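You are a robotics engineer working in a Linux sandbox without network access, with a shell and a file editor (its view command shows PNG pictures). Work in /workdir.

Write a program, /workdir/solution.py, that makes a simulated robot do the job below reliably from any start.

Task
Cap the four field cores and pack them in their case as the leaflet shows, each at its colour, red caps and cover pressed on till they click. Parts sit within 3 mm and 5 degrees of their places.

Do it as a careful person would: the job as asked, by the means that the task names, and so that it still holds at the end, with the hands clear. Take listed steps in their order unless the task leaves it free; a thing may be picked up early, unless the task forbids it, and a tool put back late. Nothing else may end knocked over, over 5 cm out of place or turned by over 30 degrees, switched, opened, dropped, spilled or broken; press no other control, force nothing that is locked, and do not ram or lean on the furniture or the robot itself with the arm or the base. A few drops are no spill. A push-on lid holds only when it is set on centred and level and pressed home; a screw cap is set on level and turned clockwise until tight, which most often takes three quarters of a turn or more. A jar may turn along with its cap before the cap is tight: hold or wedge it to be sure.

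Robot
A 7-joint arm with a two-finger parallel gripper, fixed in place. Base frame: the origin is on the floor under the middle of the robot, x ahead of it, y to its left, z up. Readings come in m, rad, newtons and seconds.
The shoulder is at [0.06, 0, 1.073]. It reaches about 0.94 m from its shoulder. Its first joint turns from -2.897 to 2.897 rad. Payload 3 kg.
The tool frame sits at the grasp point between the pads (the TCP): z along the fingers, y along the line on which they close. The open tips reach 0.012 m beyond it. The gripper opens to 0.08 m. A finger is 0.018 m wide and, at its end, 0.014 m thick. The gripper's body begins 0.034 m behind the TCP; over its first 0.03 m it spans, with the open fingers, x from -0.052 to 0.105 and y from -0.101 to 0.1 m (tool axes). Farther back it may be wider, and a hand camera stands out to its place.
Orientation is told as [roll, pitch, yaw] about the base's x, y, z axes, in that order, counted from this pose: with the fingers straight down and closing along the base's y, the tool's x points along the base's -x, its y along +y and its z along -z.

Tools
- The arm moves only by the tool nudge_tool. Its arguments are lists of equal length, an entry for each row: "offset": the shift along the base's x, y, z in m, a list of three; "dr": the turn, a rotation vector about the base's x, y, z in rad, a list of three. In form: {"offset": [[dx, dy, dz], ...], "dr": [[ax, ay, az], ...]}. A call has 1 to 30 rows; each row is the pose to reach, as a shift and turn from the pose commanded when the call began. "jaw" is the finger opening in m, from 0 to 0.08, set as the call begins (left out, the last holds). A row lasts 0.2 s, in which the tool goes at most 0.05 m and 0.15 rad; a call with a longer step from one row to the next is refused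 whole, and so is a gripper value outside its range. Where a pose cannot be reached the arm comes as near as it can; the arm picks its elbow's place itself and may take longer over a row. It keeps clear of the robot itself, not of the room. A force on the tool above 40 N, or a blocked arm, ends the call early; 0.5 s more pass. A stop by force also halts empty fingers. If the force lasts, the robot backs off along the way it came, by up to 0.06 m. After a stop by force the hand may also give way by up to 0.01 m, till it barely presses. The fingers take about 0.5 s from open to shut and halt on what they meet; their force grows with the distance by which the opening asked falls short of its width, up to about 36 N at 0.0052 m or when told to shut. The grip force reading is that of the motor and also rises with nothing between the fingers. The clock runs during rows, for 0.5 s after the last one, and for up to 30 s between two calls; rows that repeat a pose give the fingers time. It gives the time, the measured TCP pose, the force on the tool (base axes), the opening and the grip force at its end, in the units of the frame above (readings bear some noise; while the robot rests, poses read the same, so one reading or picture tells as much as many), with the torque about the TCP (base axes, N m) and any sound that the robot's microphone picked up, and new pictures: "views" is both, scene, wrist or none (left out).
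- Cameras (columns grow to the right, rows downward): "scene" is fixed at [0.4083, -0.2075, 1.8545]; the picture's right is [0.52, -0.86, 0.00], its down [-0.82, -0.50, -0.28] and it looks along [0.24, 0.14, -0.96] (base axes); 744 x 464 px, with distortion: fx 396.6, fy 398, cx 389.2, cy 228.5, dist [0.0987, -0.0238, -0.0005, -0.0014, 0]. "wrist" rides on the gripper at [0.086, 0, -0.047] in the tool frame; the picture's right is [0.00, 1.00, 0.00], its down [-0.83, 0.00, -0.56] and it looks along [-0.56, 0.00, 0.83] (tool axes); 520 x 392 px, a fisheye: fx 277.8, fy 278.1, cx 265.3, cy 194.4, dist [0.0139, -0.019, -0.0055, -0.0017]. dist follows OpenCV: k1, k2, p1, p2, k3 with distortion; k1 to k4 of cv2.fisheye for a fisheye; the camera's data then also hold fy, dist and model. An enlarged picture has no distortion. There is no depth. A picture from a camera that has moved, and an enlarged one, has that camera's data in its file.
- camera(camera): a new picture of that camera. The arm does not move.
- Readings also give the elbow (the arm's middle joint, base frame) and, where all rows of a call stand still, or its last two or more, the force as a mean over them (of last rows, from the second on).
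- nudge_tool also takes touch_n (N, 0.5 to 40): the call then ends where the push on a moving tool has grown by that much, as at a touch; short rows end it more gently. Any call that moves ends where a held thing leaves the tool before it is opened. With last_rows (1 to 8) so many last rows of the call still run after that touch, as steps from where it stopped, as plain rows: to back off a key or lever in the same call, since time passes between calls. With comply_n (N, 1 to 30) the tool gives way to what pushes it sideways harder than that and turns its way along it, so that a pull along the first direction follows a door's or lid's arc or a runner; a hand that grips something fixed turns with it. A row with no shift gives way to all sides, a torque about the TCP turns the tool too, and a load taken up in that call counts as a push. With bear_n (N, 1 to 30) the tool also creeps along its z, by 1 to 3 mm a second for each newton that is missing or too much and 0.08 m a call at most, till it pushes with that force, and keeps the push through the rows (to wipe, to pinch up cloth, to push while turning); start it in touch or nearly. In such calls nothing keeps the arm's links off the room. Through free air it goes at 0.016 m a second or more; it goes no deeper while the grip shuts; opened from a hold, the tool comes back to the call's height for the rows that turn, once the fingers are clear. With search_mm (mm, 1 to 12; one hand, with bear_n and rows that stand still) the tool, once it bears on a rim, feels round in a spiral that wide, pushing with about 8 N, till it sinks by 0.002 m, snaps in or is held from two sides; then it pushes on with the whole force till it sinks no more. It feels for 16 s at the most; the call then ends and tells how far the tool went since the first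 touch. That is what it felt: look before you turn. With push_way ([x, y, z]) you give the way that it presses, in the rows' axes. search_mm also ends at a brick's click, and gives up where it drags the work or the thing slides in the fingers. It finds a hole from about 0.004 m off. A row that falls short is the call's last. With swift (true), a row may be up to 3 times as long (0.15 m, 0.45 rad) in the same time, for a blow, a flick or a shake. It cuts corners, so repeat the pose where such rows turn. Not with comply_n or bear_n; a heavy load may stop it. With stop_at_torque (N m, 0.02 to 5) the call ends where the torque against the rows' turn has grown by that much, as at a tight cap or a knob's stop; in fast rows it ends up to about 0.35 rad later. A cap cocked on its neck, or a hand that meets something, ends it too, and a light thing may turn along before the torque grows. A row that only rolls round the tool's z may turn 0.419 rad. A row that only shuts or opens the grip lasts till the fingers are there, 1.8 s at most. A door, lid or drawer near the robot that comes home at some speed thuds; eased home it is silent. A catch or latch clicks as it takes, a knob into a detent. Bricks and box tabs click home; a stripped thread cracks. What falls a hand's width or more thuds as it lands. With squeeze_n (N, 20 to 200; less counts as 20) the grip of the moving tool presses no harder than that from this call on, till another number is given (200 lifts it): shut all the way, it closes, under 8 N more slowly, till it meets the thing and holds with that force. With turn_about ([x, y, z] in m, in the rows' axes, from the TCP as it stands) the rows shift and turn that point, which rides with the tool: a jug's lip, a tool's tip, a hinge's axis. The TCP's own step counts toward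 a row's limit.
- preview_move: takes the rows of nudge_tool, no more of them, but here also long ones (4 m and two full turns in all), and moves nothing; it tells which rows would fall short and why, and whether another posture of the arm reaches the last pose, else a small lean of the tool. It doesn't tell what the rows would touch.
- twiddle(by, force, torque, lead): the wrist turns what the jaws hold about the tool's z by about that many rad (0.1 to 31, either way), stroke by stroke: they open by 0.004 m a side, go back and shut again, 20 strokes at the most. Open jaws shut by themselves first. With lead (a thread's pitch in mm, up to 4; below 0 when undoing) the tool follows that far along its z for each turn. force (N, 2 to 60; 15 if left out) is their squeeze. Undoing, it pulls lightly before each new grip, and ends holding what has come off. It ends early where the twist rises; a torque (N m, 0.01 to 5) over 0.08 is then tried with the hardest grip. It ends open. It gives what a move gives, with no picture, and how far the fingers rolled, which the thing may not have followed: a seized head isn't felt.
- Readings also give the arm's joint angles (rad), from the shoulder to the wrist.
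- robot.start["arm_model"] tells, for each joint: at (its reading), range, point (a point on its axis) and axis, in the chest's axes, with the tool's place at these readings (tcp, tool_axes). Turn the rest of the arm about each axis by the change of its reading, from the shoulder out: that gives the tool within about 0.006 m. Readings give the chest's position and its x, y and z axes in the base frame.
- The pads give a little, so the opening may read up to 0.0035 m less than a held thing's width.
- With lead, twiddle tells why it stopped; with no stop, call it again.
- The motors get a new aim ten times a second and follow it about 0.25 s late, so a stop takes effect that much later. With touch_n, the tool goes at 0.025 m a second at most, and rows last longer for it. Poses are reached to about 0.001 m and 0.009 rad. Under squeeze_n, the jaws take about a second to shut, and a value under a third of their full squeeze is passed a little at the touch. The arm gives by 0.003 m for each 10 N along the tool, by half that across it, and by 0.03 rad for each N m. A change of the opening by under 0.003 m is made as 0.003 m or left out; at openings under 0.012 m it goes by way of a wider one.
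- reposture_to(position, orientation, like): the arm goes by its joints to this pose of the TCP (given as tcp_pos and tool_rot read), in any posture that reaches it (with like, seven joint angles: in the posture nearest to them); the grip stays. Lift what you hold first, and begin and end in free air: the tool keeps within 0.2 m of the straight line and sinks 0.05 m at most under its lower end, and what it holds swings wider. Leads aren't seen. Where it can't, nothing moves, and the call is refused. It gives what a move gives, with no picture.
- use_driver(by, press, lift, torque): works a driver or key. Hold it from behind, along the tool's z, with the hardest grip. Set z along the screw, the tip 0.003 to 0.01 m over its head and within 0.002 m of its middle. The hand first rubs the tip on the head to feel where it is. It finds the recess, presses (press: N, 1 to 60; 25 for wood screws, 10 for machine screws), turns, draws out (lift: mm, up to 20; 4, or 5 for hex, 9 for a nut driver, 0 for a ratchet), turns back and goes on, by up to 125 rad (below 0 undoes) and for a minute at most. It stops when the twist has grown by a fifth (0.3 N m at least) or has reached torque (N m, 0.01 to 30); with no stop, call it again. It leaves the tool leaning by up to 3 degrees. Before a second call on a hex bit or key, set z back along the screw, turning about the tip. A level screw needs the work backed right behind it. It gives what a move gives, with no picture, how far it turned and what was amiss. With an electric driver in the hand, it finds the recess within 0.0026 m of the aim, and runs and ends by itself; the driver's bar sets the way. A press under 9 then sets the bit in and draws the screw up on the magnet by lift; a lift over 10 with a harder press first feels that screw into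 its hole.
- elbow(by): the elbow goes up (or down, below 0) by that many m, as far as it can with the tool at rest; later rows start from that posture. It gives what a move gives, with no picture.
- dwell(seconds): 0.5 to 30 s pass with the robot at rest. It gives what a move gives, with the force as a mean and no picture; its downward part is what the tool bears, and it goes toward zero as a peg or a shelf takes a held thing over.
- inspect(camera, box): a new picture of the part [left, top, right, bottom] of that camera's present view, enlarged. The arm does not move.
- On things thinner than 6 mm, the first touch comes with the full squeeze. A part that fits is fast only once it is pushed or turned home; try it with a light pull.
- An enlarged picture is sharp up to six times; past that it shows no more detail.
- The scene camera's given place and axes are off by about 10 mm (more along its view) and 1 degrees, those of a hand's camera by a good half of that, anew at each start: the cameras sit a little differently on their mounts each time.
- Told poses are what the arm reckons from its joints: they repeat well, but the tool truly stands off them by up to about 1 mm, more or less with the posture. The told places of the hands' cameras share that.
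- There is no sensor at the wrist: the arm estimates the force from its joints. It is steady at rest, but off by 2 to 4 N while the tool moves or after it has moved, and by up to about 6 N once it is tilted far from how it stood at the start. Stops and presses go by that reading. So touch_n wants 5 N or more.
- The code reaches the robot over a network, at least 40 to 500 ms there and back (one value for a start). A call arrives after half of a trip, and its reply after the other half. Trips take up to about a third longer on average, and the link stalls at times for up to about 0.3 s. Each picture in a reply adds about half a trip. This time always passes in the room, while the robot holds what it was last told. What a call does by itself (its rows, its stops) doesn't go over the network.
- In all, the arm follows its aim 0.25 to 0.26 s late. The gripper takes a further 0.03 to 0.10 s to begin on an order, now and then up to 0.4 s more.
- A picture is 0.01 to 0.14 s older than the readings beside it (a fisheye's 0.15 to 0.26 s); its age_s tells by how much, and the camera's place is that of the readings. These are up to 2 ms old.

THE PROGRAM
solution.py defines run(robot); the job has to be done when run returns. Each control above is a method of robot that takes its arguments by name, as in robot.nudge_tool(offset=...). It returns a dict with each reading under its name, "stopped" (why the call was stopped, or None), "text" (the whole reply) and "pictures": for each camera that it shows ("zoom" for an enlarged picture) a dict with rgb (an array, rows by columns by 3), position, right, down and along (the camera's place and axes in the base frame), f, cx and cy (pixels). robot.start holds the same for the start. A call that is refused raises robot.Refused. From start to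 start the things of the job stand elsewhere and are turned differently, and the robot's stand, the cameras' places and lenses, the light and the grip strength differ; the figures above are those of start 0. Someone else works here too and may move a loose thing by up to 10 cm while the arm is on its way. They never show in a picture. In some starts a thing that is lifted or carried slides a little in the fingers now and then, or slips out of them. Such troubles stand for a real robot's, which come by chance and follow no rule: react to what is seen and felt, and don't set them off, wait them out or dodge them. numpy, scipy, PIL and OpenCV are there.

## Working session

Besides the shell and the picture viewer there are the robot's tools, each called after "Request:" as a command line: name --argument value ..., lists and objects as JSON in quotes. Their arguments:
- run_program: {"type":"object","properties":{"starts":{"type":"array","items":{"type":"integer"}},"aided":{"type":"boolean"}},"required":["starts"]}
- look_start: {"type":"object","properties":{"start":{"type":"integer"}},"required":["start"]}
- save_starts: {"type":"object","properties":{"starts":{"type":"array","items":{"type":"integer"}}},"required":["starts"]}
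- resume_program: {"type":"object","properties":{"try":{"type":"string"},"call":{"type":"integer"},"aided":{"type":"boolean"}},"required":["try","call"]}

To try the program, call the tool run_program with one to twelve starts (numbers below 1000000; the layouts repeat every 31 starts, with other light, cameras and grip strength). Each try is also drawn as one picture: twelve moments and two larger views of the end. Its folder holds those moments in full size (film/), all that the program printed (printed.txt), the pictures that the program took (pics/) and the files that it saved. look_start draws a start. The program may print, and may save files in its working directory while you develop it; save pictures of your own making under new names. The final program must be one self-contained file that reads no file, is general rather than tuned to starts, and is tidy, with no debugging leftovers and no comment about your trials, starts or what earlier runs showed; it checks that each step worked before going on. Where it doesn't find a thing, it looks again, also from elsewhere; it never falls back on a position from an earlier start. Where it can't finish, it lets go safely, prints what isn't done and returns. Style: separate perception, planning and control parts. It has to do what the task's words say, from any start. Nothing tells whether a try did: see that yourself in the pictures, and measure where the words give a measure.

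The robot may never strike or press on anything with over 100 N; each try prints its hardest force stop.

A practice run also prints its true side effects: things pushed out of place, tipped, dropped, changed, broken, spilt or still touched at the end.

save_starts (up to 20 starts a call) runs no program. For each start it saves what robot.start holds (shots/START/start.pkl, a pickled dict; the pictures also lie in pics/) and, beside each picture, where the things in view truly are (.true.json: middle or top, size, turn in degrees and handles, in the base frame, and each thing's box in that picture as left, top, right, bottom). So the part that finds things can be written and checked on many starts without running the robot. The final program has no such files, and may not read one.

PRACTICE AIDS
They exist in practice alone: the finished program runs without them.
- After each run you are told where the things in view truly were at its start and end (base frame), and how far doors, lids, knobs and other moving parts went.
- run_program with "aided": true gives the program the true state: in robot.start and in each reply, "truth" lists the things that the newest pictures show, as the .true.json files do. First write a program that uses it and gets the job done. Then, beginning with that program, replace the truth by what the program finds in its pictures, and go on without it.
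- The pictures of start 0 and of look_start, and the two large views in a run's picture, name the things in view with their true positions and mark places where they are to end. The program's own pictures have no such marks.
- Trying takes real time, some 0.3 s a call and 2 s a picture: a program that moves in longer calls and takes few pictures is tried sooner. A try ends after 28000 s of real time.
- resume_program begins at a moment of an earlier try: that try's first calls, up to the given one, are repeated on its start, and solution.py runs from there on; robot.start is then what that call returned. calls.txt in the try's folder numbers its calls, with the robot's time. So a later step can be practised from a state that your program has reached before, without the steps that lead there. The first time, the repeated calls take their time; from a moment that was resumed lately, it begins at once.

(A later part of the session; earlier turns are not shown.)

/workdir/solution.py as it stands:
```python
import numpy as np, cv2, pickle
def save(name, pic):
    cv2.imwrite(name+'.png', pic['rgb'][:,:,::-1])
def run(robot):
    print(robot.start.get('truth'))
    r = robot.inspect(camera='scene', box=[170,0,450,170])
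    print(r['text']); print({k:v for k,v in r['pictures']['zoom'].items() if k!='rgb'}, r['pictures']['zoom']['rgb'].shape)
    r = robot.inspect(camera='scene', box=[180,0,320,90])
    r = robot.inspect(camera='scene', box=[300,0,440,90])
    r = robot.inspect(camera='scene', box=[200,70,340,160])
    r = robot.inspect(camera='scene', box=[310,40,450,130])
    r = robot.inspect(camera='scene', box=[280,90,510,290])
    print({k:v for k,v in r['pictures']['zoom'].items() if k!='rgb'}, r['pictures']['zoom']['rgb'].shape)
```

View /tmp/m.png

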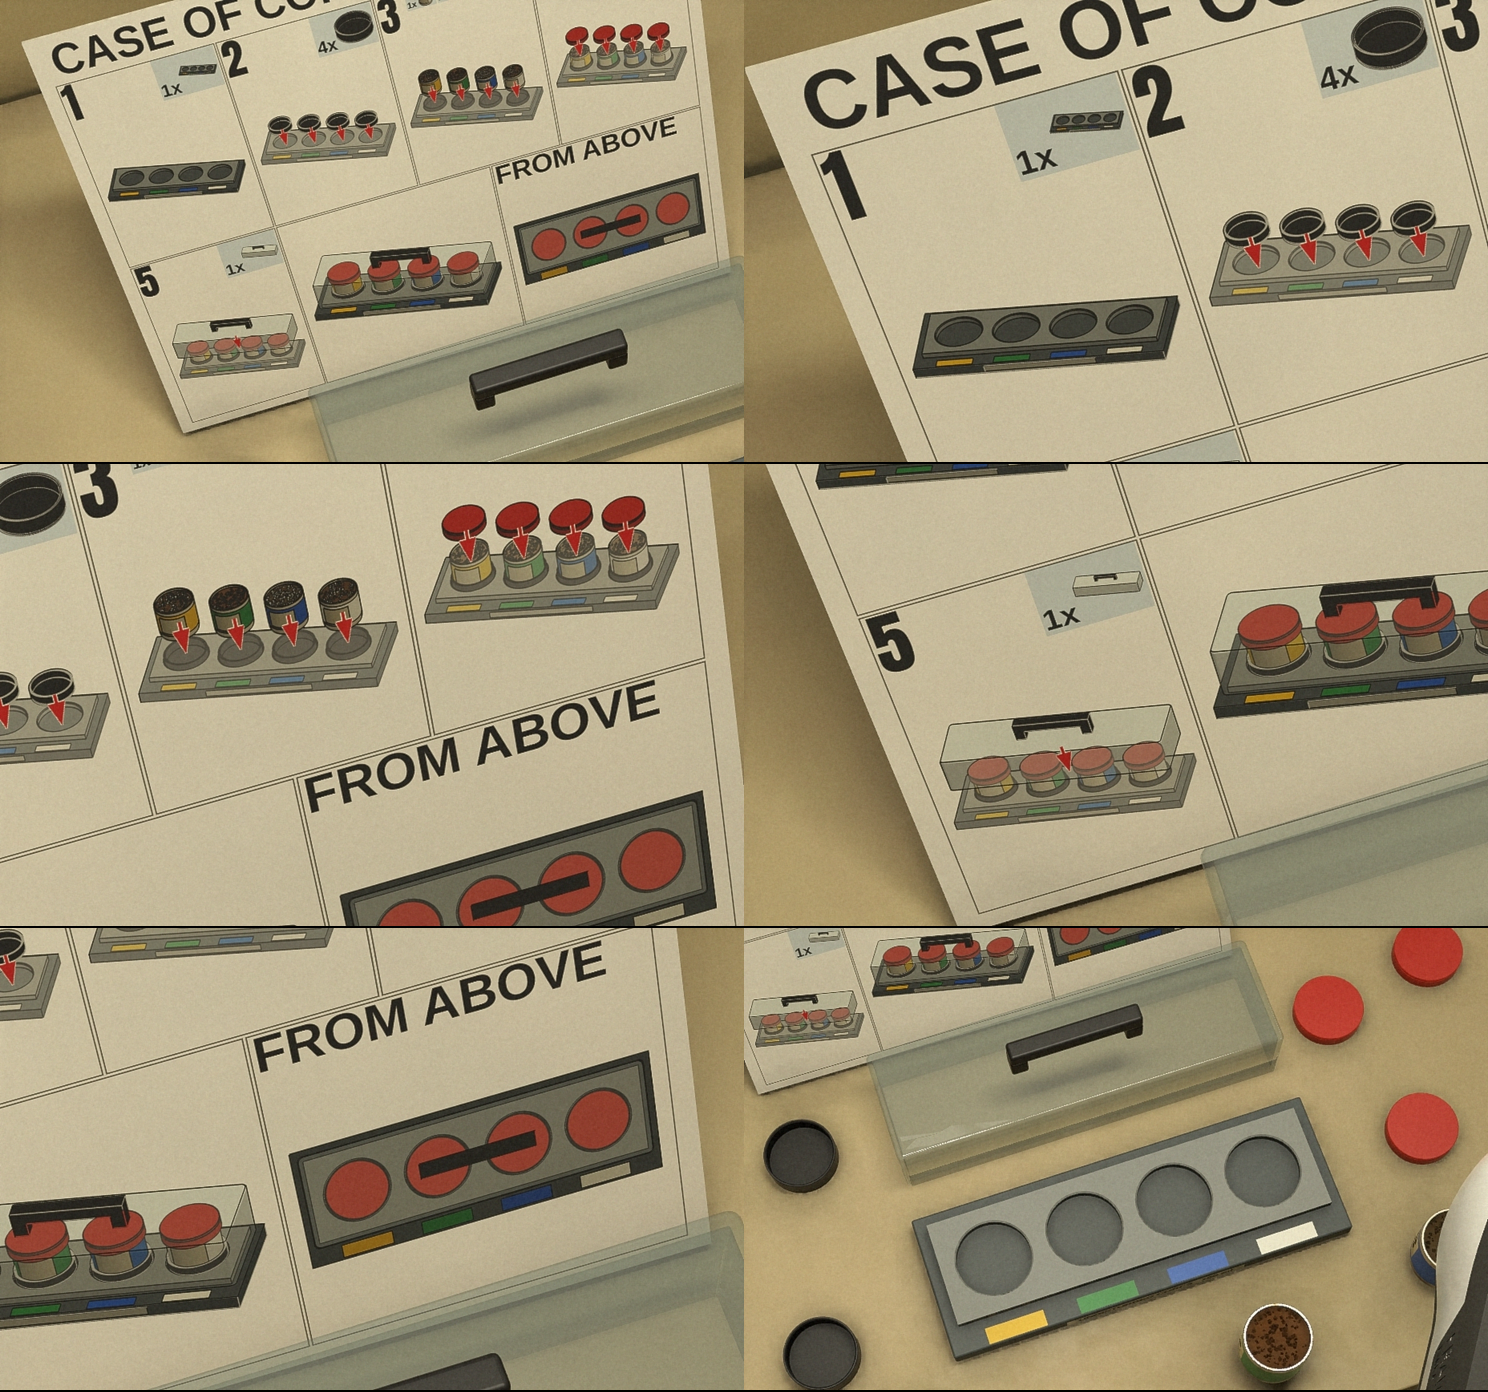

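```bash
cd /workdir; cat > stats.py <<'EOF'
import pickle,json,numpy as np
for s in range(40):
    d=pickle.load(open(f'shots/{s}/start.pkl','rb'))
    t=json.load(open(f'shots/{s}/pics/000_scene.true.json'))['things']
    t2=json.load(open(f'shots/{s}/pics/000_wrist.true.json'))['things']
    for x in t2:
        if not any(x['centre']==y['centre'] for y in t): t.append(x)
    w=d['pictures']['wrist']
    rr=lambda n:sorted(round(float(np.hypot(x['centre'][0]-.06,x['centre'][1])),3) for x in t if x['name']==n)
    print(s,'case',[(x['centre'],x['yaw']) for x in t if x['name']=='core case'],'cov',rr('case cover'),'foot',rr('foot cap'),'top',rr('top cap'),'core',rr('field core'),set(x['foot_top_z'][0] for x in t),[(x['centre'],x['yaw']) for x in t if x['name']=='leaflet'])
    print('     ',w['cx'],w['cy'],w['fy'],w['dist'],d['pictures']['scene']['position'],d['pictures']['scene']['model'],d['pictures']['scene']['rgb'].shape,w['rgb'].shape,d['chest position'], set(x['name'] for x in t)-{'core case','case cover','field core','foot cap','top cap'})
EOF
python3 stats.py
python3 -c "
from PIL import Image
for k in range(3):
  W=Image.new('RGB',(496*4,310*3))
  for i in range(12):
    im=Image.open(f'shots/{k*12+i+4}/pics/000_scene.png').resize((496,310)); W.paste(im,((i%4)*496,(i//4)*310))
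  W.save(f'/tmp/m{k}.png')
"
```

```text
0 case [([0.649, -0.02, 0.752], -90.0)] cov [0.719] foot [0.636, 0.651, 0.769, 0.881] top [0.623, 0.724, 0.791, 0.826] core [0.519, 0.527, 0.549, 0.57] {0.74} []
      265.3 194.4 278.1 [ 0.0139 -0.019  -0.0055 -0.0017] [ 0.4083 -0.2075  1.8545] radial (464, 744, 3) (392, 520, 3) [0.0, -0.0001, 1.0727] set()
1 case [([0.438, 0.339, 0.752], -45.0)] cov [0.647] foot [0.462, 0.596, 0.64, 0.734] top [0.543, 0.598, 0.626, 0.735] core [0.391, 0.393, 0.46, 0.513] {0.74} []
      265.3 194.4 278.1 [ 0.0139 -0.019  -0.0055 -0.0017] [0.3976 0.0139 1.8721] radial (464, 744, 3) (392, 520, 3) [-0.0, -0.0001, 1.073] set()
2 case [] cov [0.66] foot [0.504, 0.66, 0.679, 0.703] top [0.637, 0.681, 0.725, 0.797] core [0.391, 0.425, 0.45, 0.538] {0.74} []
      265.3 194.4 278.1 [ 0.0139 -0.019  -0.0055 -0.0017] [0.1849 0.1393 1.8676] radial (464, 744, 3) (392, 520, 3) [0.0, -0.0001, 1.073] set()
3 case [] cov [0.751] foot [0.653, 0.677, 0.749, 0.817] top [0.644, 0.695, 0.76, 0.869] core [0.495, 0.502, 0.562, 0.576] {0.74} []
      265.3 194.4 278.1 [ 0.0139 -0.019  -0.0055 -0.0017] [0.2826 0.3168 1.8284] radial (464, 744, 3) (392, 520, 3) [-0.0, -0.0001, 1.0729] set()
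4 case [([0.508, 0.409, 0.752], -45.0)] cov [0.766] foot [0.501, 0.674, 0.708, 0.784] top [0.682, 0.72, 0.73, 0.832] core [0.535, 0.583, 0.605, 0.622] {0.74} []
      265.3 194.4 278.1 [ 0.0139 -0.019  -0.0055 -0.0017] [0.4359 0.0422 1.822 ] radial (464, 744, 3) (392, 520, 3) [-0.0, -0.0, 1.073] set()
5 case [([0.402, 0.445, 0.752], -45.0)] cov [0.723] foot [0.594, 0.685, 0.762, 0.825] top [0.551, 0.595, 0.716, 0.755] core [0.439, 0.481, 0.5, 0.651] {0.74} []
      265.3 194.4 278.1 [ 0.0139 -0.019  -0.0055 -0.0017] [-0.3464  0.5466  1.5337] radial (464, 744, 3) (392, 520, 3) [-0.0001, 0.0001, 1.073] set()
6 case [([0.473, 0.445, 0.752], -45.0)] cov [0.751] foot [0.699, 0.718, 0.804, 0.825] top [0.621, 0.68, 0.728, 0.878] core [0.523, 0.578, 0.596, 0.653] {0.74} []
      265.3 194.4 278.1 [ 0.0139 -0.019  -0.0055 -0.0017] [0.1693 0.0236 2.1603] radial (464, 744, 3) (392, 520, 3) [0.0001, -0.0, 1.0729] set()
7 case [] cov [0.768] foot [0.619, 0.666, 0.784, 0.814] top [0.674, 0.697, 0.773, 0.807] core [0.527, 0.545, 0.57, 0.629] {0.74} []
      265.3 194.4 278.1 [ 0.0139 -0.019  -0.0055 -0.0017] [0.1717 0.5231 1.7525] radial (464, 744, 3) (392, 520, 3) [0.0001, -0.0001, 1.073] set()
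8 case [([0.438, 0.339, 0.752], -45.0)] cov [0.65] foot [0.514, 0.594, 0.738, 0.776] top [0.555, 0.618, 0.723, 0.748] core [0.41, 0.435, 0.538, 0.557] {0.74} [([0.743, 0.533, 0.873], -36.0)]
      265.3 194.4 278.1 [ 0.0139 -0.019  -0.0055 -0.0017] [ 0.6617 -0.1711  1.6372] radial (464, 744, 3) (392, 520, 3) [0.0, 0.0001, 1.0731] {'leaflet'}
9 case [([0.508, 0.339, 0.752], -45.0)] cov [0.708] foot [0.556, 0.605, 0.643, 0.745] top [0.617, 0.685, 0.754, 0.818] core [0.442, 0.527, 0.527, 0.633] {0.74} []
      265.3 194.4 278.1 [ 0.0139 -0.019  -0.0055 -0.0017] [ 0.414  -0.0849  1.7676] radial (464, 744, 3) (392, 520, 3) [-0.0001, 0.0002, 1.073] set()
10 case [([0.438, 0.409, 0.752], -45.0)] cov [0.713] foot [0.578, 0.598, 0.75, 0.841] top [0.515, 0.605, 0.63, 0.687] core [0.427, 0.45, 0.493, 0.566] {0.74} []
      265.3 194.4 278.1 [ 0.0139 -0.019  -0.0055 -0.0017] [0.111  0.5526 1.8055] radial (464, 744, 3) (392, 520, 3) [-0.0, 0.0, 1.0729] set()
11 case [] cov [0.751] foot [0.608, 0.654, 0.767, 0.784] top [0.676, 0.778, 0.798, 0.877] core [0.474, 0.483, 0.557, 0.627] {0.74} []
      265.3 194.4 278.1 [ 0.0139 -0.019  -0.0055 -0.0017] [ 0.3651 -0.0218  1.7594] radial (464, 744, 3) (392, 520, 3) [0.0001, -0.0001, 1.0729] set()
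12 case [([0.473, 0.445, 0.752], -45.0)] cov [0.758] foot [0.643, 0.678, 0.741, 0.806] top [0.634, 0.641, 0.75, 0.829] core [0.443, 0.515, 0.557, 0.56] {0.74} []
      265.3 194.4 278.1 [ 0.0139 -0.019  -0.0055 -0.0017] [0.2073 0.4903 1.7908] radial (464, 744, 3) (392, 520, 3) [0.0, 0.0001, 1.073] set()
13 case [([0.473, 0.374, 0.752], -45.0)] cov [0.711] foot [0.572, 0.628, 0.746, 0.791] top [0.607, 0.681, 0.704, 0.853] core [0.453, 0.481, 0.527, 0.531] {0.74} []
      265.3 194.4 278.1 [ 0.0139 -0.019  -0.0055 -0.0017] [0.4485 0.1242 1.8452] radial (464, 744, 3) (392, 520, 3) [0.0002, 0.0, 1.0731] set()
14 case [([0.473, 0.374, 0.752], -45.0)] cov [0.694] foot [0.585, 0.609, 0.677, 0.753] top [0.608, 0.645, 0.732, 0.752] core [0.454, 0.471, 0.507, 0.677] {0.74} []
      265.3 194.4 278.1 [ 0.0139 -0.019  -0.0055 -0.0017] [0.4499 0.0376 1.7897] radial (464, 744, 3) (392, 520, 3) [-0.0, -0.0001, 1.0731] set()
15 case [([0.402, 0.445, 0.752], -45.0)] cov [0.704] foot [0.589, 0.699, 0.701, 0.801] top [0.548, 0.67, 0.734, 0.769] core [0.452, 0.463, 0.484, 0.617] {0.74} []
      265.3 194.4 278.1 [ 0.0139 -0.019  -0.0055 -0.0017] [0.1095 0.3653 1.8065] radial (464, 744, 3) (392, 520, 3) [-0.0002, -0.0, 1.0731] set()
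16 case [([0.508, 0.409, 0.752], -45.0)] cov [0.764] foot [0.643, 0.679, 0.763, 0.839] top [0.643, 0.688, 0.732, 0.827] core [0.481, 0.494, 0.568, 0.615] {0.74} []
      265.3 194.4 278.1 [ 0.0139 -0.019  -0.0055 -0.0017] [-0.0472  0.4327  2.1271] radial (464, 744, 3) (392, 520, 3) [-0.0001, -0.0001, 1.0729] set()
17 case [([0.438, 0.409, 0.752], -45.0)] cov [0.686] foot [0.551, 0.618, 0.628, 0.71] top [0.559, 0.66, 0.742, 0.774] core [0.435, 0.454, 0.517, 0.582] {0.74} []
      265.3 194.4 278.1 [ 0.0139 -0.019  -0.0055 -0.0017] [0.1032 0.4427 1.8075] radial (464, 744, 3) (392, 520, 3) [0.0001, 0.0001, 1.0729] set()
18 case [([0.367, 0.409, 0.752], -45.0)] cov [0.668] foot [0.503, 0.631, 0.735, 0.825] top [0.533, 0.534, 0.623, 0.679] core [0.436, 0.441, 0.445, 0.64] {0.74} [([0.675, 0.611, 0.873], -52.0)]
      265.3 194.4 278.1 [ 0.0139 -0.019  -0.0055 -0.0017] [0.1831 0.1168 2.1356] radial (464, 744, 3) (392, 520, 3) [0.0, -0.0001, 1.073] {'leaflet'}
19 case [([0.549, 0.03, 0.752], -90.0)] cov [0.631] foot [0.525, 0.602, 0.623, 0.778] top [0.522, 0.539, 0.661, 0.714] core [0.402, 0.413, 0.447, 0.455] {0.74} []
      265.3 194.4 278.1 [ 0.0139 -0.019  -0.0055 -0.0017] [ 0.3516 -0.3529  1.8167] radial (464, 744, 3) (392, 520, 3) [-0.0002, 0.0001, 1.0729] set()
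20 case [([0.473, 0.374, 0.752], -45.0)] cov [0.691] foot [0.607, 0.615, 0.676, 0.754] top [0.584, 0.674, 0.676, 0.759] core [0.421, 0.522, 0.523, 0.671] {0.74} []
      265.3 194.4 278.1 [ 0.0139 -0.019  -0.0055 -0.0017] [0.4938 0.1275 1.8139] radial (464, 744, 3) (392, 520, 3) [-0.0, -0.0001, 1.0729] set()
21 case [] cov [0.659] foot [0.533, 0.577, 0.67, 0.736] top [0.538, 0.602, 0.712, 0.793] core [0.451, 0.458, 0.501, 0.568] {0.74} []
      265.3 194.4 278.1 [ 0.0139 -0.019  -0.0055 -0.0017] [0.1687 0.383  1.8135] radial (464, 744, 3) (392, 520, 3) [0.0001, -0.0002, 1.073] set()
22 case [([0.544, 0.303, 0.752], -45.0)] cov [0.716] foot [0.538, 0.606, 0.7, 0.795] top [0.679, 0.743, 0.76, 0.822] core [0.441, 0.465, 0.525, 0.59] {0.74} []
      265.3 194.4 278.1 [ 0.0139 -0.019  -0.0055 -0.0017] [0.1322 0.3005 1.8442] radial (464, 744, 3) (392, 520, 3) [0.0, -0.0002, 1.0731] set()
23 case [] cov [0.794] foot [0.671, 0.746, 0.763, 0.771] top [0.682, 0.74, 0.808, 0.879] core [0.577, 0.602, 0.615, 0.672] {0.74} []
      265.3 194.4 278.1 [ 0.0139 -0.019  -0.0055 -0.0017] [0.5099 0.2187 1.8729] radial (464, 744, 3) (392, 520, 3) [0.0, -0.0003, 1.0732] set()
24 case [([0.473, 0.374, 0.752], -45.0)] cov [0.701] foot [0.59, 0.653, 0.706, 0.714] top [0.627, 0.655, 0.734, 0.816] core [0.456, 0.471, 0.531, 0.598] {0.74} []
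      265.3 194.4 278.1 [ 0.0139 -0.019  -0.0055 -0.0017] [0.5134 0.0252 1.8016] radial (464, 744, 3) (392, 520, 3) [0.0001, 0.0, 1.073] set()
25 case [] cov [0.626] foot [0.502, 0.561, 0.625, 0.734] top [0.513, 0.625, 0.681, 0.741] core [0.35, 0.412, 0.479, 0.536] {0.74} []
      265.3 194.4 278.1 [ 0.0139 -0.019  -0.0055 -0.0017] [ 0.4474 -0.3191  2.1273] radial (464, 744, 3) (392, 520, 3) [-0.0, 0.0, 1.0729] set()
26 case [([0.579, 0.409, 0.752], -45.0)] cov [0.803] foot [0.633, 0.705, 0.762, 0.872] top [0.591, 0.715, 0.824, 0.853] core [0.521, 0.604, 0.648, 0.736] {0.74} []
      265.3 194.4 278.1 [ 0.0139 -0.019  -0.0055 -0.0017] [0.1588 0.2096 2.0982] radial (464, 744, 3) (392, 520, 3) [0.0001, 0.0001, 1.0731] set()
27 case [([0.508, 0.409, 0.752], -45.0)] cov [0.758] foot [0.531, 0.62, 0.703, 0.824] top [0.508, 0.667, 0.742, 0.77] core [0.494, 0.571, 0.594, 0.701] {0.74} []
      265.3 194.4 278.1 [ 0.0139 -0.019  -0.0055 -0.0017] [-0.5549  0.6851  1.5731] radial (464, 744, 3) (392, 520, 3) [-0.0, 0.0, 1.073] set()
28 case [] cov [0.656] foot [0.475, 0.552, 0.582, 0.657] top [0.602, 0.625, 0.689, 0.78] core [0.369, 0.409, 0.431, 0.547] {0.74} []
      265.3 194.4 278.1 [ 0.0139 -0.019  -0.0055 -0.0017] [ 0.3486 -0.0217  1.7758] radial (464, 744, 3) (392, 520, 3) [-0.0001, -0.0, 1.073] set()
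29 case [([0.544, 0.303, 0.752], -45.0)] cov [0.71] foot [0.55, 0.665, 0.666, 0.764] top [0.664, 0.748, 0.776, 0.879] core [0.454, 0.552, 0.561, 0.674] {0.74} []
      265.3 194.4 278.1 [ 0.0139 -0.019  -0.0055 -0.0017] [0.1846 0.3523 1.7905] radial (464, 744, 3) (392, 520, 3) [0.0, -0.0, 1.0728] set()
30 case [([0.544, 0.445, 0.752], -45.0)] cov [0.799] foot [0.648, 0.747, 0.784, 0.884] top [0.706, 0.745, 0.85, 0.867] core [0.53, 0.629, 0.679, 0.753] {0.74} []
      265.3 194.4 278.1 [ 0.0139 -0.019  -0.0055 -0.0017] [0.2051 0.5068 1.7838] radial (464, 744, 3) (392, 520, 3) [0.0002, 0.0001, 1.0731] set()
31 case [] cov [0.719] foot [0.636, 0.651, 0.769, 0.881] top [0.623, 0.724, 0.791, 0.826] core [0.519, 0.527, 0.549, 0.57] {0.74} []
      265.3 194.4 278.1 [ 0.0139 -0.019  -0.0055 -0.0017] [ 0.3984 -0.2814  1.8346] radial (464, 744, 3) (392, 520, 3) [-0.0001, -0.0, 1.0731] set()
32 case [([0.438, 0.339, 0.752], -45.0)] cov [0.647] foot [0.463, 0.596, 0.64, 0.734] top [0.543, 0.598, 0.626, 0.735] core [0.391, 0.393, 0.46, 0.513] {0.74} [([0.703, 0.51, 0.873], -45.0)]
      265.3 194.4 278.1 [ 0.0139 -0.019  -0.0055 -0.0017] [0.1957 0.1144 1.8709] radial (464, 744, 3) (392, 520, 3) [0.0001, -0.0001, 1.073] {'leaflet'}
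33 case [([0.508, 0.268, 0.752], -45.0)] cov [0.66] foot [0.504, 0.66, 0.679, 0.703] top [0.637, 0.681, 0.725, 0.797] core [0.391, 0.425, 0.45, 0.538] {0.74} []
      265.3 194.4 278.1 [ 0.0139 -0.019  -0.0055 -0.0017] [0.2915 0.1278 1.8861] radial (464, 744, 3) (392, 520, 3) [0.0002, 0.0001, 1.073] set()
34 case [([0.473, 0.445, 0.752], -45.0)] cov [0.751] foot [0.653, 0.677, 0.749, 0.817] top [0.644, 0.695, 0.76, 0.869] core [0.495, 0.502, 0.562, 0.576] {0.74} []
      265.3 194.4 278.1 [ 0.0139 -0.019  -0.0055 -0.0017] [-0.1934  0.8454  1.4842] radial (464, 744, 3) (392, 520, 3) [0.0002, -0.0001, 1.0731] set()
35 case [([0.508, 0.409, 0.752], -45.0)] cov [0.766] foot [0.501, 0.674, 0.708, 0.785] top [0.682, 0.72, 0.73, 0.832] core [0.535, 0.583, 0.605, 0.622] {0.74} []
      265.3 194.4 278.1 [ 0.0139 -0.019  -0.0055 -0.0017] [0.3045 0.0936 2.1863] radial (464, 744, 3) (392, 520, 3) [0.0, 0.0, 1.0729] set()
36 case [([0.402, 0.445, 0.752], -45.0)] cov [0.723] foot [0.594, 0.685, 0.762, 0.825] top [0.551, 0.595, 0.716, 0.755] core [0.439, 0.481, 0.5, 0.651] {0.74} []
      265.3 194.4 278.1 [ 0.0139 -0.019  -0.0055 -0.0017] [-0.0818  0.1906  2.0947] radial (464, 744, 3) (392, 520, 3) [-0.0001, 0.0, 1.0729] set()
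37 case [([0.473, 0.445, 0.752], -45.0)] cov [0.75] foot [0.699, 0.718, 0.804, 0.825] top [0.62, 0.68, 0.728, 0.877] core [0.523, 0.578, 0.596, 0.653] {0.74} []
      265.3 194.4 278.1 [ 0.0139 -0.019  -0.0055 -0.0017] [0.3616 0.2674 1.8852] radial (464, 744, 3) (392, 520, 3) [0.0001, 0.0001, 1.073] set()
38 case [([0.508, 0.409, 0.752], -45.0)] cov [0.768] foot [0.619, 0.666, 0.784, 0.815] top [0.674, 0.697, 0.773, 0.807] core [0.527, 0.545, 0.57, 0.629] {0.74} []
      265.3 194.4 278.1 [ 0.0139 -0.019  -0.0055 -0.0017] [0.1664 0.4644 1.7588] radial (464, 744, 3) (392, 520, 3) [-0.0001, 0.0001, 1.0731] set()
39 case [([0.438, 0.339, 0.752], -45.0)] cov [0.65] foot [0.514, 0.594, 0.738, 0.776] top [0.555, 0.618, 0.723, 0.748] core [0.41, 0.435, 0.538, 0.557] {0.74} [([0.743, 0.533, 0.873], -36.0)]
      265.3 194.4 278.1 [ 0.0139 -0.019  -0.0055 -0.0017] [0.1731 0.0749 2.1439] radial (464, 744, 3) (392, 520, 3) [-0.0, -0.0002, 1.073] {'leaflet'}
```

View /tmp/m1.png

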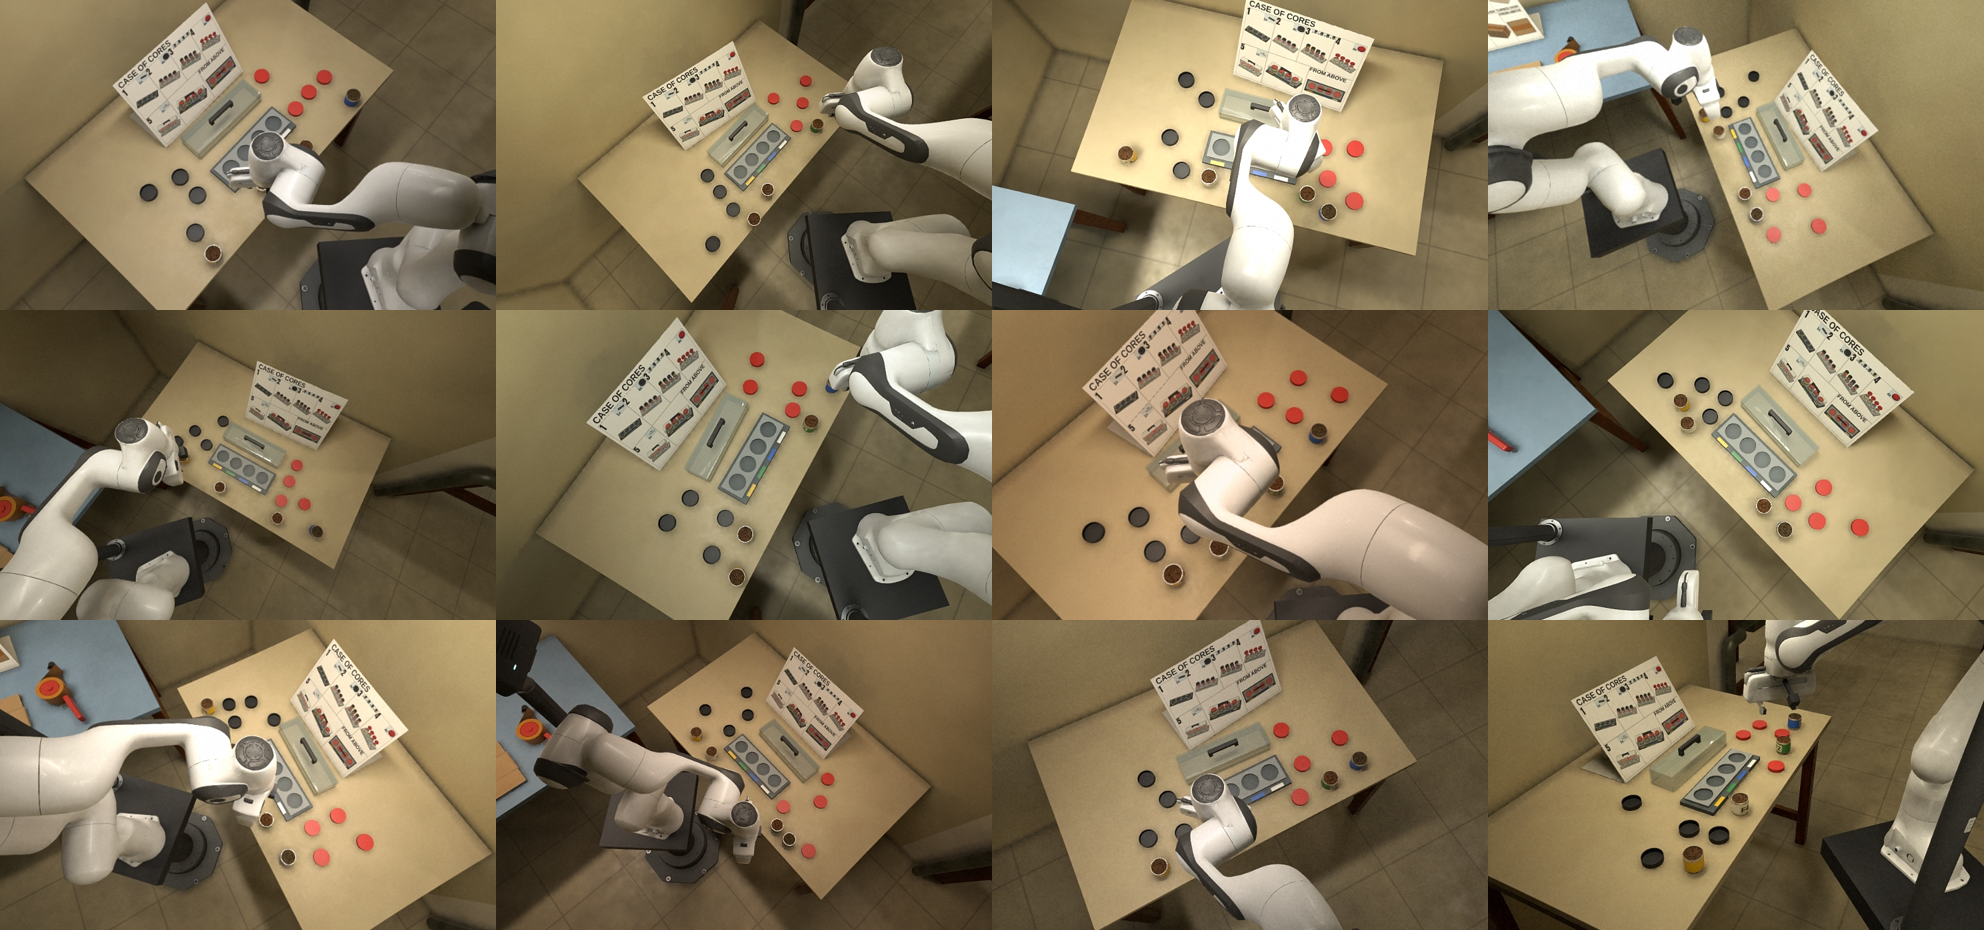

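```bash
cd /workdir; mkdir -p dev; cat > dev/base.py <<'EOF'
import numpy as np, cv2, pickle
from scipy.spatial.transform import Rotation as Rot
DOWN = np.diag([-1.0, 1.0, -1.0])
def tool_R(rpy): return Rot.from_euler('xyz', rpy).as_matrix() @ DOWN
def Rz(a): return Rot.from_rotvec([0,0,a]).as_matrix()
def pose_R(yaw, tilt=0, tilt_dir=0):
    ax = np.array([np.sin(tilt_dir), -np.cos(tilt_dir), 0])
    return Rot.from_rotvec(ax*tilt).as_matrix() @ Rz(yaw) @ DOWN
class Arm:
    def __init__(s, robot):
        s.robot = robot; s.log=[]; s.take(robot.start)
    def take(s, r):
        if 'tcp_pos' in r:
            s.r = r; s.p = np.array(r['tcp_pos']); s.R = tool_R(r['tool_rot'])
        s.log.append(r)
        return r
    def go(s, p=None, R=None, step=0.04, astep=0.13, hold=1, **kw):
        p = s.p if p is None else np.array(p, float); R = s.R if R is None else R
        while True:
            d = p - s.p; w = Rot.from_matrix(R @ s.R.T).as_rotvec()
            n = max(1, int(np.ceil(max(np.linalg.norm(d)/step, np.linalg.norm(w)/astep))))
            ts = [min(1,(i+1)/n) for i in range(n+hold)]
            last = len(ts) <= 30
            k = dict(kw)
            if not last: k.pop('views', None)
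            ts = ts[:30]
            r = s.take(s.robot.nudge_tool(offset=[(d*t).tolist() for t in ts], dr=[(w*t).tolist() for t in ts], **k))
            if last or r['stopped']: return r
    def dump(s, name='log.pkl'):
        pickle.dump(s.log, open(name,'wb'))
EOF
cat dev/base.py > solution.py; cat >> solution.py <<'EOF'
def run(robot):
    a = Arm(robot)
    def shot(p,R,boxes=()):
        r=a.go(p,R,views='wrist',hold=2); print(r['text']); print({k:v for k,v in r.items() if k not in('text','pictures','truth')})
        for b in boxes:
            z=a.take(robot.inspect(camera='wrist',box=b)); print(z['text'], z['pictures']['zoom']['rgb'].shape,{k:v for k,v in z['pictures']['zoom'].items() if k!='rgb'})
    shot([0.53,0.03,0.95],pose_R(0),[[100,60,420,300]])
    shot([0.53,0.03,0.85],pose_R(0),[[100,60,420,300]])
    shot([0.43,0.17,0.85],pose_R(0),[[180,130,350,260]])
    shot([0.51,0.27,0.83],pose_R(0),[[180,130,350,260]])
    shot([0.51,0.0,0.93],pose_R(0))
    shot([0.547,-0.189,0.83],pose_R(0),[[180,130,350,260]])
    shot([0.42,-0.19,0.86],pose_R(0),[[130,100,400,300]])
    shot([0.55,0.0,0.96],pose_R(0))
    shot([0.68,0.049,0.92],pose_R(0),[[100,60,420,300]])
    shot([0.55,0.03,0.96],pose_R(np.pi/2))
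    shot([0.55,0.1,0.87],pose_R(np.pi/2),[[100,60,420,300]])
    r=a.take(robot.camera(camera='scene'))
    a.dump()
EOF
```

```text
(no output)
```

Request:
run_program --starts '[19]' --aided true

```text
start 19: the program ran to its end; ended at 26 s after 20 calls; force stops 0; side effects: none; picture: runs/004_start19/film.png
truly, at the start (base frame, m): foot cap middle [0.51, 0.271, 0.748], turned -50.0 degrees; field core middle [0.405, 0.284, 0.765], turned -124.0 degrees; foot cap middle [0.516, 0.393, 0.748], turned 75.0 degrees; field core middle [0.435, -0.146, 0.765], turned -55.0 degrees; foot cap middle [0.61, 0.292, 0.748], turned -160.0 degrees; field core middle [0.446, -0.241, 0.765], turned -149.0 degrees; foot cap middle [0.719, 0.414, 0.748], turned 153.0 degrees; field core middle [0.436, 0.17, 0.765], turned -107.0 degrees; top cap middle [0.547, -0.189, 0.746], turned -4.0 degrees; top cap middle [0.481, -0.337, 0.746], turned 8.0 degrees; top cap middle [0.682, -0.225, 0.746], turned -5.0 degrees; top cap middle [0.666, -0.377, 0.746], turned 142.0 degrees; case cover middle [0.689, 0.049, 0.786], turned -90.0 degrees; core case middle [0.549, 0.03, 0.752], turned -90.0 degrees
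truly, at the end (base frame, m): foot cap middle [0.51, 0.271, 0.748], turned -50.0 degrees; field core middle [0.405, 0.284, 0.765], turned -124.0 degrees; foot cap middle [0.516, 0.393, 0.748], turned 75.0 degrees; field core middle [0.435, -0.146, 0.765], turned -55.0 degrees; foot cap middle [0.61, 0.292, 0.748], turned -160.0 degrees; field core middle [0.446, -0.241, 0.765], turned -149.0 degrees; foot cap middle [0.719, 0.414, 0.748], turned 153.0 degrees; field core middle [0.436, 0.17, 0.765], turned -107.0 degrees; top cap middle [0.547, -0.189, 0.746], turned -4.0 degrees; top cap middle [0.481, -0.337, 0.746], turned 8.0 degrees; top cap middle [0.682, -0.225, 0.746], turned -5.0 degrees; top cap middle [0.666, -0.377, 0.746], turned 142.0 degrees; case cover middle [0.689, 0.049, 0.786], turned -90.0 degrees; core case middle [0.549, 0.03, 0.752], turned -90.0 degrees; leaflet middle [0.869, 0.038, 0.873], turned -84.0 degrees
 array([0.5944, 0.0484, 0.968 ]), 'right': array([2.0e-04, 1.0e+00, 2.2e-03]), 'down': array([ 0.8269, -0.0013,  0.5624]), 'along': array([ 0.5624,  0.0017, -0.8269]), 'f': 363.1, 'cx': 271.1, 'cy': 286.9, 'age_s': 0.249}
time: 23.6
tcp_pos: [0.5499, 0.029, 0.9605]
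tool_rot: [-0.001, 0.002, 1.567]
wrist_force: [0.2, -0.1, 1.0]
mean force: [-0.12, 0.0, 1.04]
wrist_torque: [-0.08, 0.2, 0.05]
width: 0.0799
gripper_force: 0.0
joint angles: [0.026, -0.012, 0.033, 2.396, -0.003, 0.754, -1.506]
elbow: [0.1392, 0.0051, 1.39]
joints allow a turn about the tool's z of: [3.491, -2.094]
chest position: [-0.0002, 0.0001, 1.0729]
chest axes: [[1.0, 0.0, 0.0], [0.0, 1.0, 0.0], [0.0, 0.0, 1.0]]
{'stopped': None, 'time': 23.6, 'tcp_pos': [0.5499, 0.029, 0.9605], 'tool_rot': [-0.001, 0.002, 1.567], 'wrist_force': [0.2, -0.1, 1.0], 'mean force': [-0.12, 0.0, 1.04], 'wrist_torque': [-0.08, 0.2, 0.05], 'width': 0.0799, 'gripper_force': 0.0, 'joint angles': [0.026, -0.012, 0.033, 2.396, -0.003, 0.754, -1.506], 'elbow': [0.1392, 0.0051, 1.39], "joints allow a turn about the tool's z of": [3.491, -2.094], 'chest position': [-0.0002, 0.0001, 1.0729], 'chest axes': [[1.0, 0.0, 0.0], [0.0, 1.0, 0.0], [0.0, 0.0, 1.0]]}
time: 25.2
tcp_pos: [0.5498, 0.1008, 0.8698]
tool_rot: [-0.002, 0.002, 1.576]
wrist_force: [1.9, -0.3, -0.4]
mean force: [1.75, 0.17, -0.9]
wrist_torque: [-0.07, 0.24, -0.03]
width: 0.0799
gripper_force: 0.0
joint angles: [0.106, 0.208, 0.093, 2.402, -0.04, 0.534, -1.344]
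elbow: [0.2039, 0.023, 1.3651]
joints allow a turn about the tool's z of: [4.189, -2.443]
chest position: [-0.0002, 0.0001, 1.0729]
chest axes: [[1.0, 0.0, 0.0], [0.0, 1.0, 0.0], [0.0, 0.0, 1.0]]
{'stopped': None, 'time': 25.2, 'tcp_pos': [0.5498, 0.1008, 0.8698], 'tool_rot': [-0.002, 0.002, 1.576], 'wrist_force': [1.9, -0.3, -0.4], 'mean force': [1.75, 0.17, -0.9], 'wrist_torque': [-0.07, 0.24, -0.03], 'width': 0.0799, 'gripper_force': 0.0, 'joint angles': [0.106, 0.208, 0.093, 2.402, -0.04, 0.534, -1.344], 'elbow': [0.2039, 0.023, 1.3651], "joints allow a turn about the tool's z of": [4.189, -2.443], 'chest position': [-0.0002, 0.0001, 1.0729], 'chest axes': [[1.0, 0.0, 0.0], [0.0, 1.0, 0.0], [0.0, 0.0, 1.0]]}
1.31 times; it has an f, cx and cy of its own (520, 520, 3) {'position': array([0.5507, 0.0143, 0.9177]), 'right': array([-1.    , -0.0048, -0.0019]), 'down': array([-0.0051,  0.8264,  0.563 ]), 'along': array([-0.0011,  0.563 , -0.8264]), 'f': 363.1, 'cx': 271.1, 'cy': 286.9, 'age_s': 0.255}
```

```bash
cd /workdir; cat > mont.py <<'EOF'
import sys,glob
from PIL import Image, ImageDraw
def mont(files,out,cols=4,size=None):
    ims=[Image.open(f).convert('RGB') for f in files]
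    if size: ims=[im.resize((size,int(size*im.height/im.width))) for im in ims]
    w=max(i.width for i in ims); h=max(i.height for i in ims)
    rows=(len(ims)+cols-1)//cols
    W=Image.new('RGB',(w*cols,h*rows))
    for k,(im,f) in enumerate(zip(ims,files)):
        ImageDraw.Draw(im).text((3,3),f.split('/')[-1],fill=(255,255,0))
        W.paste(im,((k%cols)*w,(k//cols)*h))
    W.save(out)
if __name__=='__main__':
    cols=int(sys.argv[1]); size=int(sys.argv[2])
    mont(sys.argv[3:],'/tmp/m.png',cols,size or None)
EOF
ls runs/004_start19 runs/004_start19/pics | grep -v json | tr '\n' ' '; python3 mont.py 4 0 runs/004_start19/pics/0[01][0-9]_wrist.png; cp /tmp/m.png /tmp/m1.png; python3 mont.py 4 0 runs/004_start19/pics/*zoom.png
```

```text
runs/004_start19: calls.txt film film.png log.pkl pics printed.txt solution.py  runs/004_start19/pics: 000_scene.png 000_wrist.png 001_wrist.png 002_zoom.png 003_wrist.png 004_zoom.png 005_wrist.png 007_zoom.png 008_wrist.png 009_zoom.png 010_wrist.png 011_wrist.png 013_zoom.png 014_wrist.png 015_zoom.png 016_wrist.png 017_wrist.png 019_zoom.png 020_wrist.png 021_wrist.png 023_zoom.png 024_scene.png 
```

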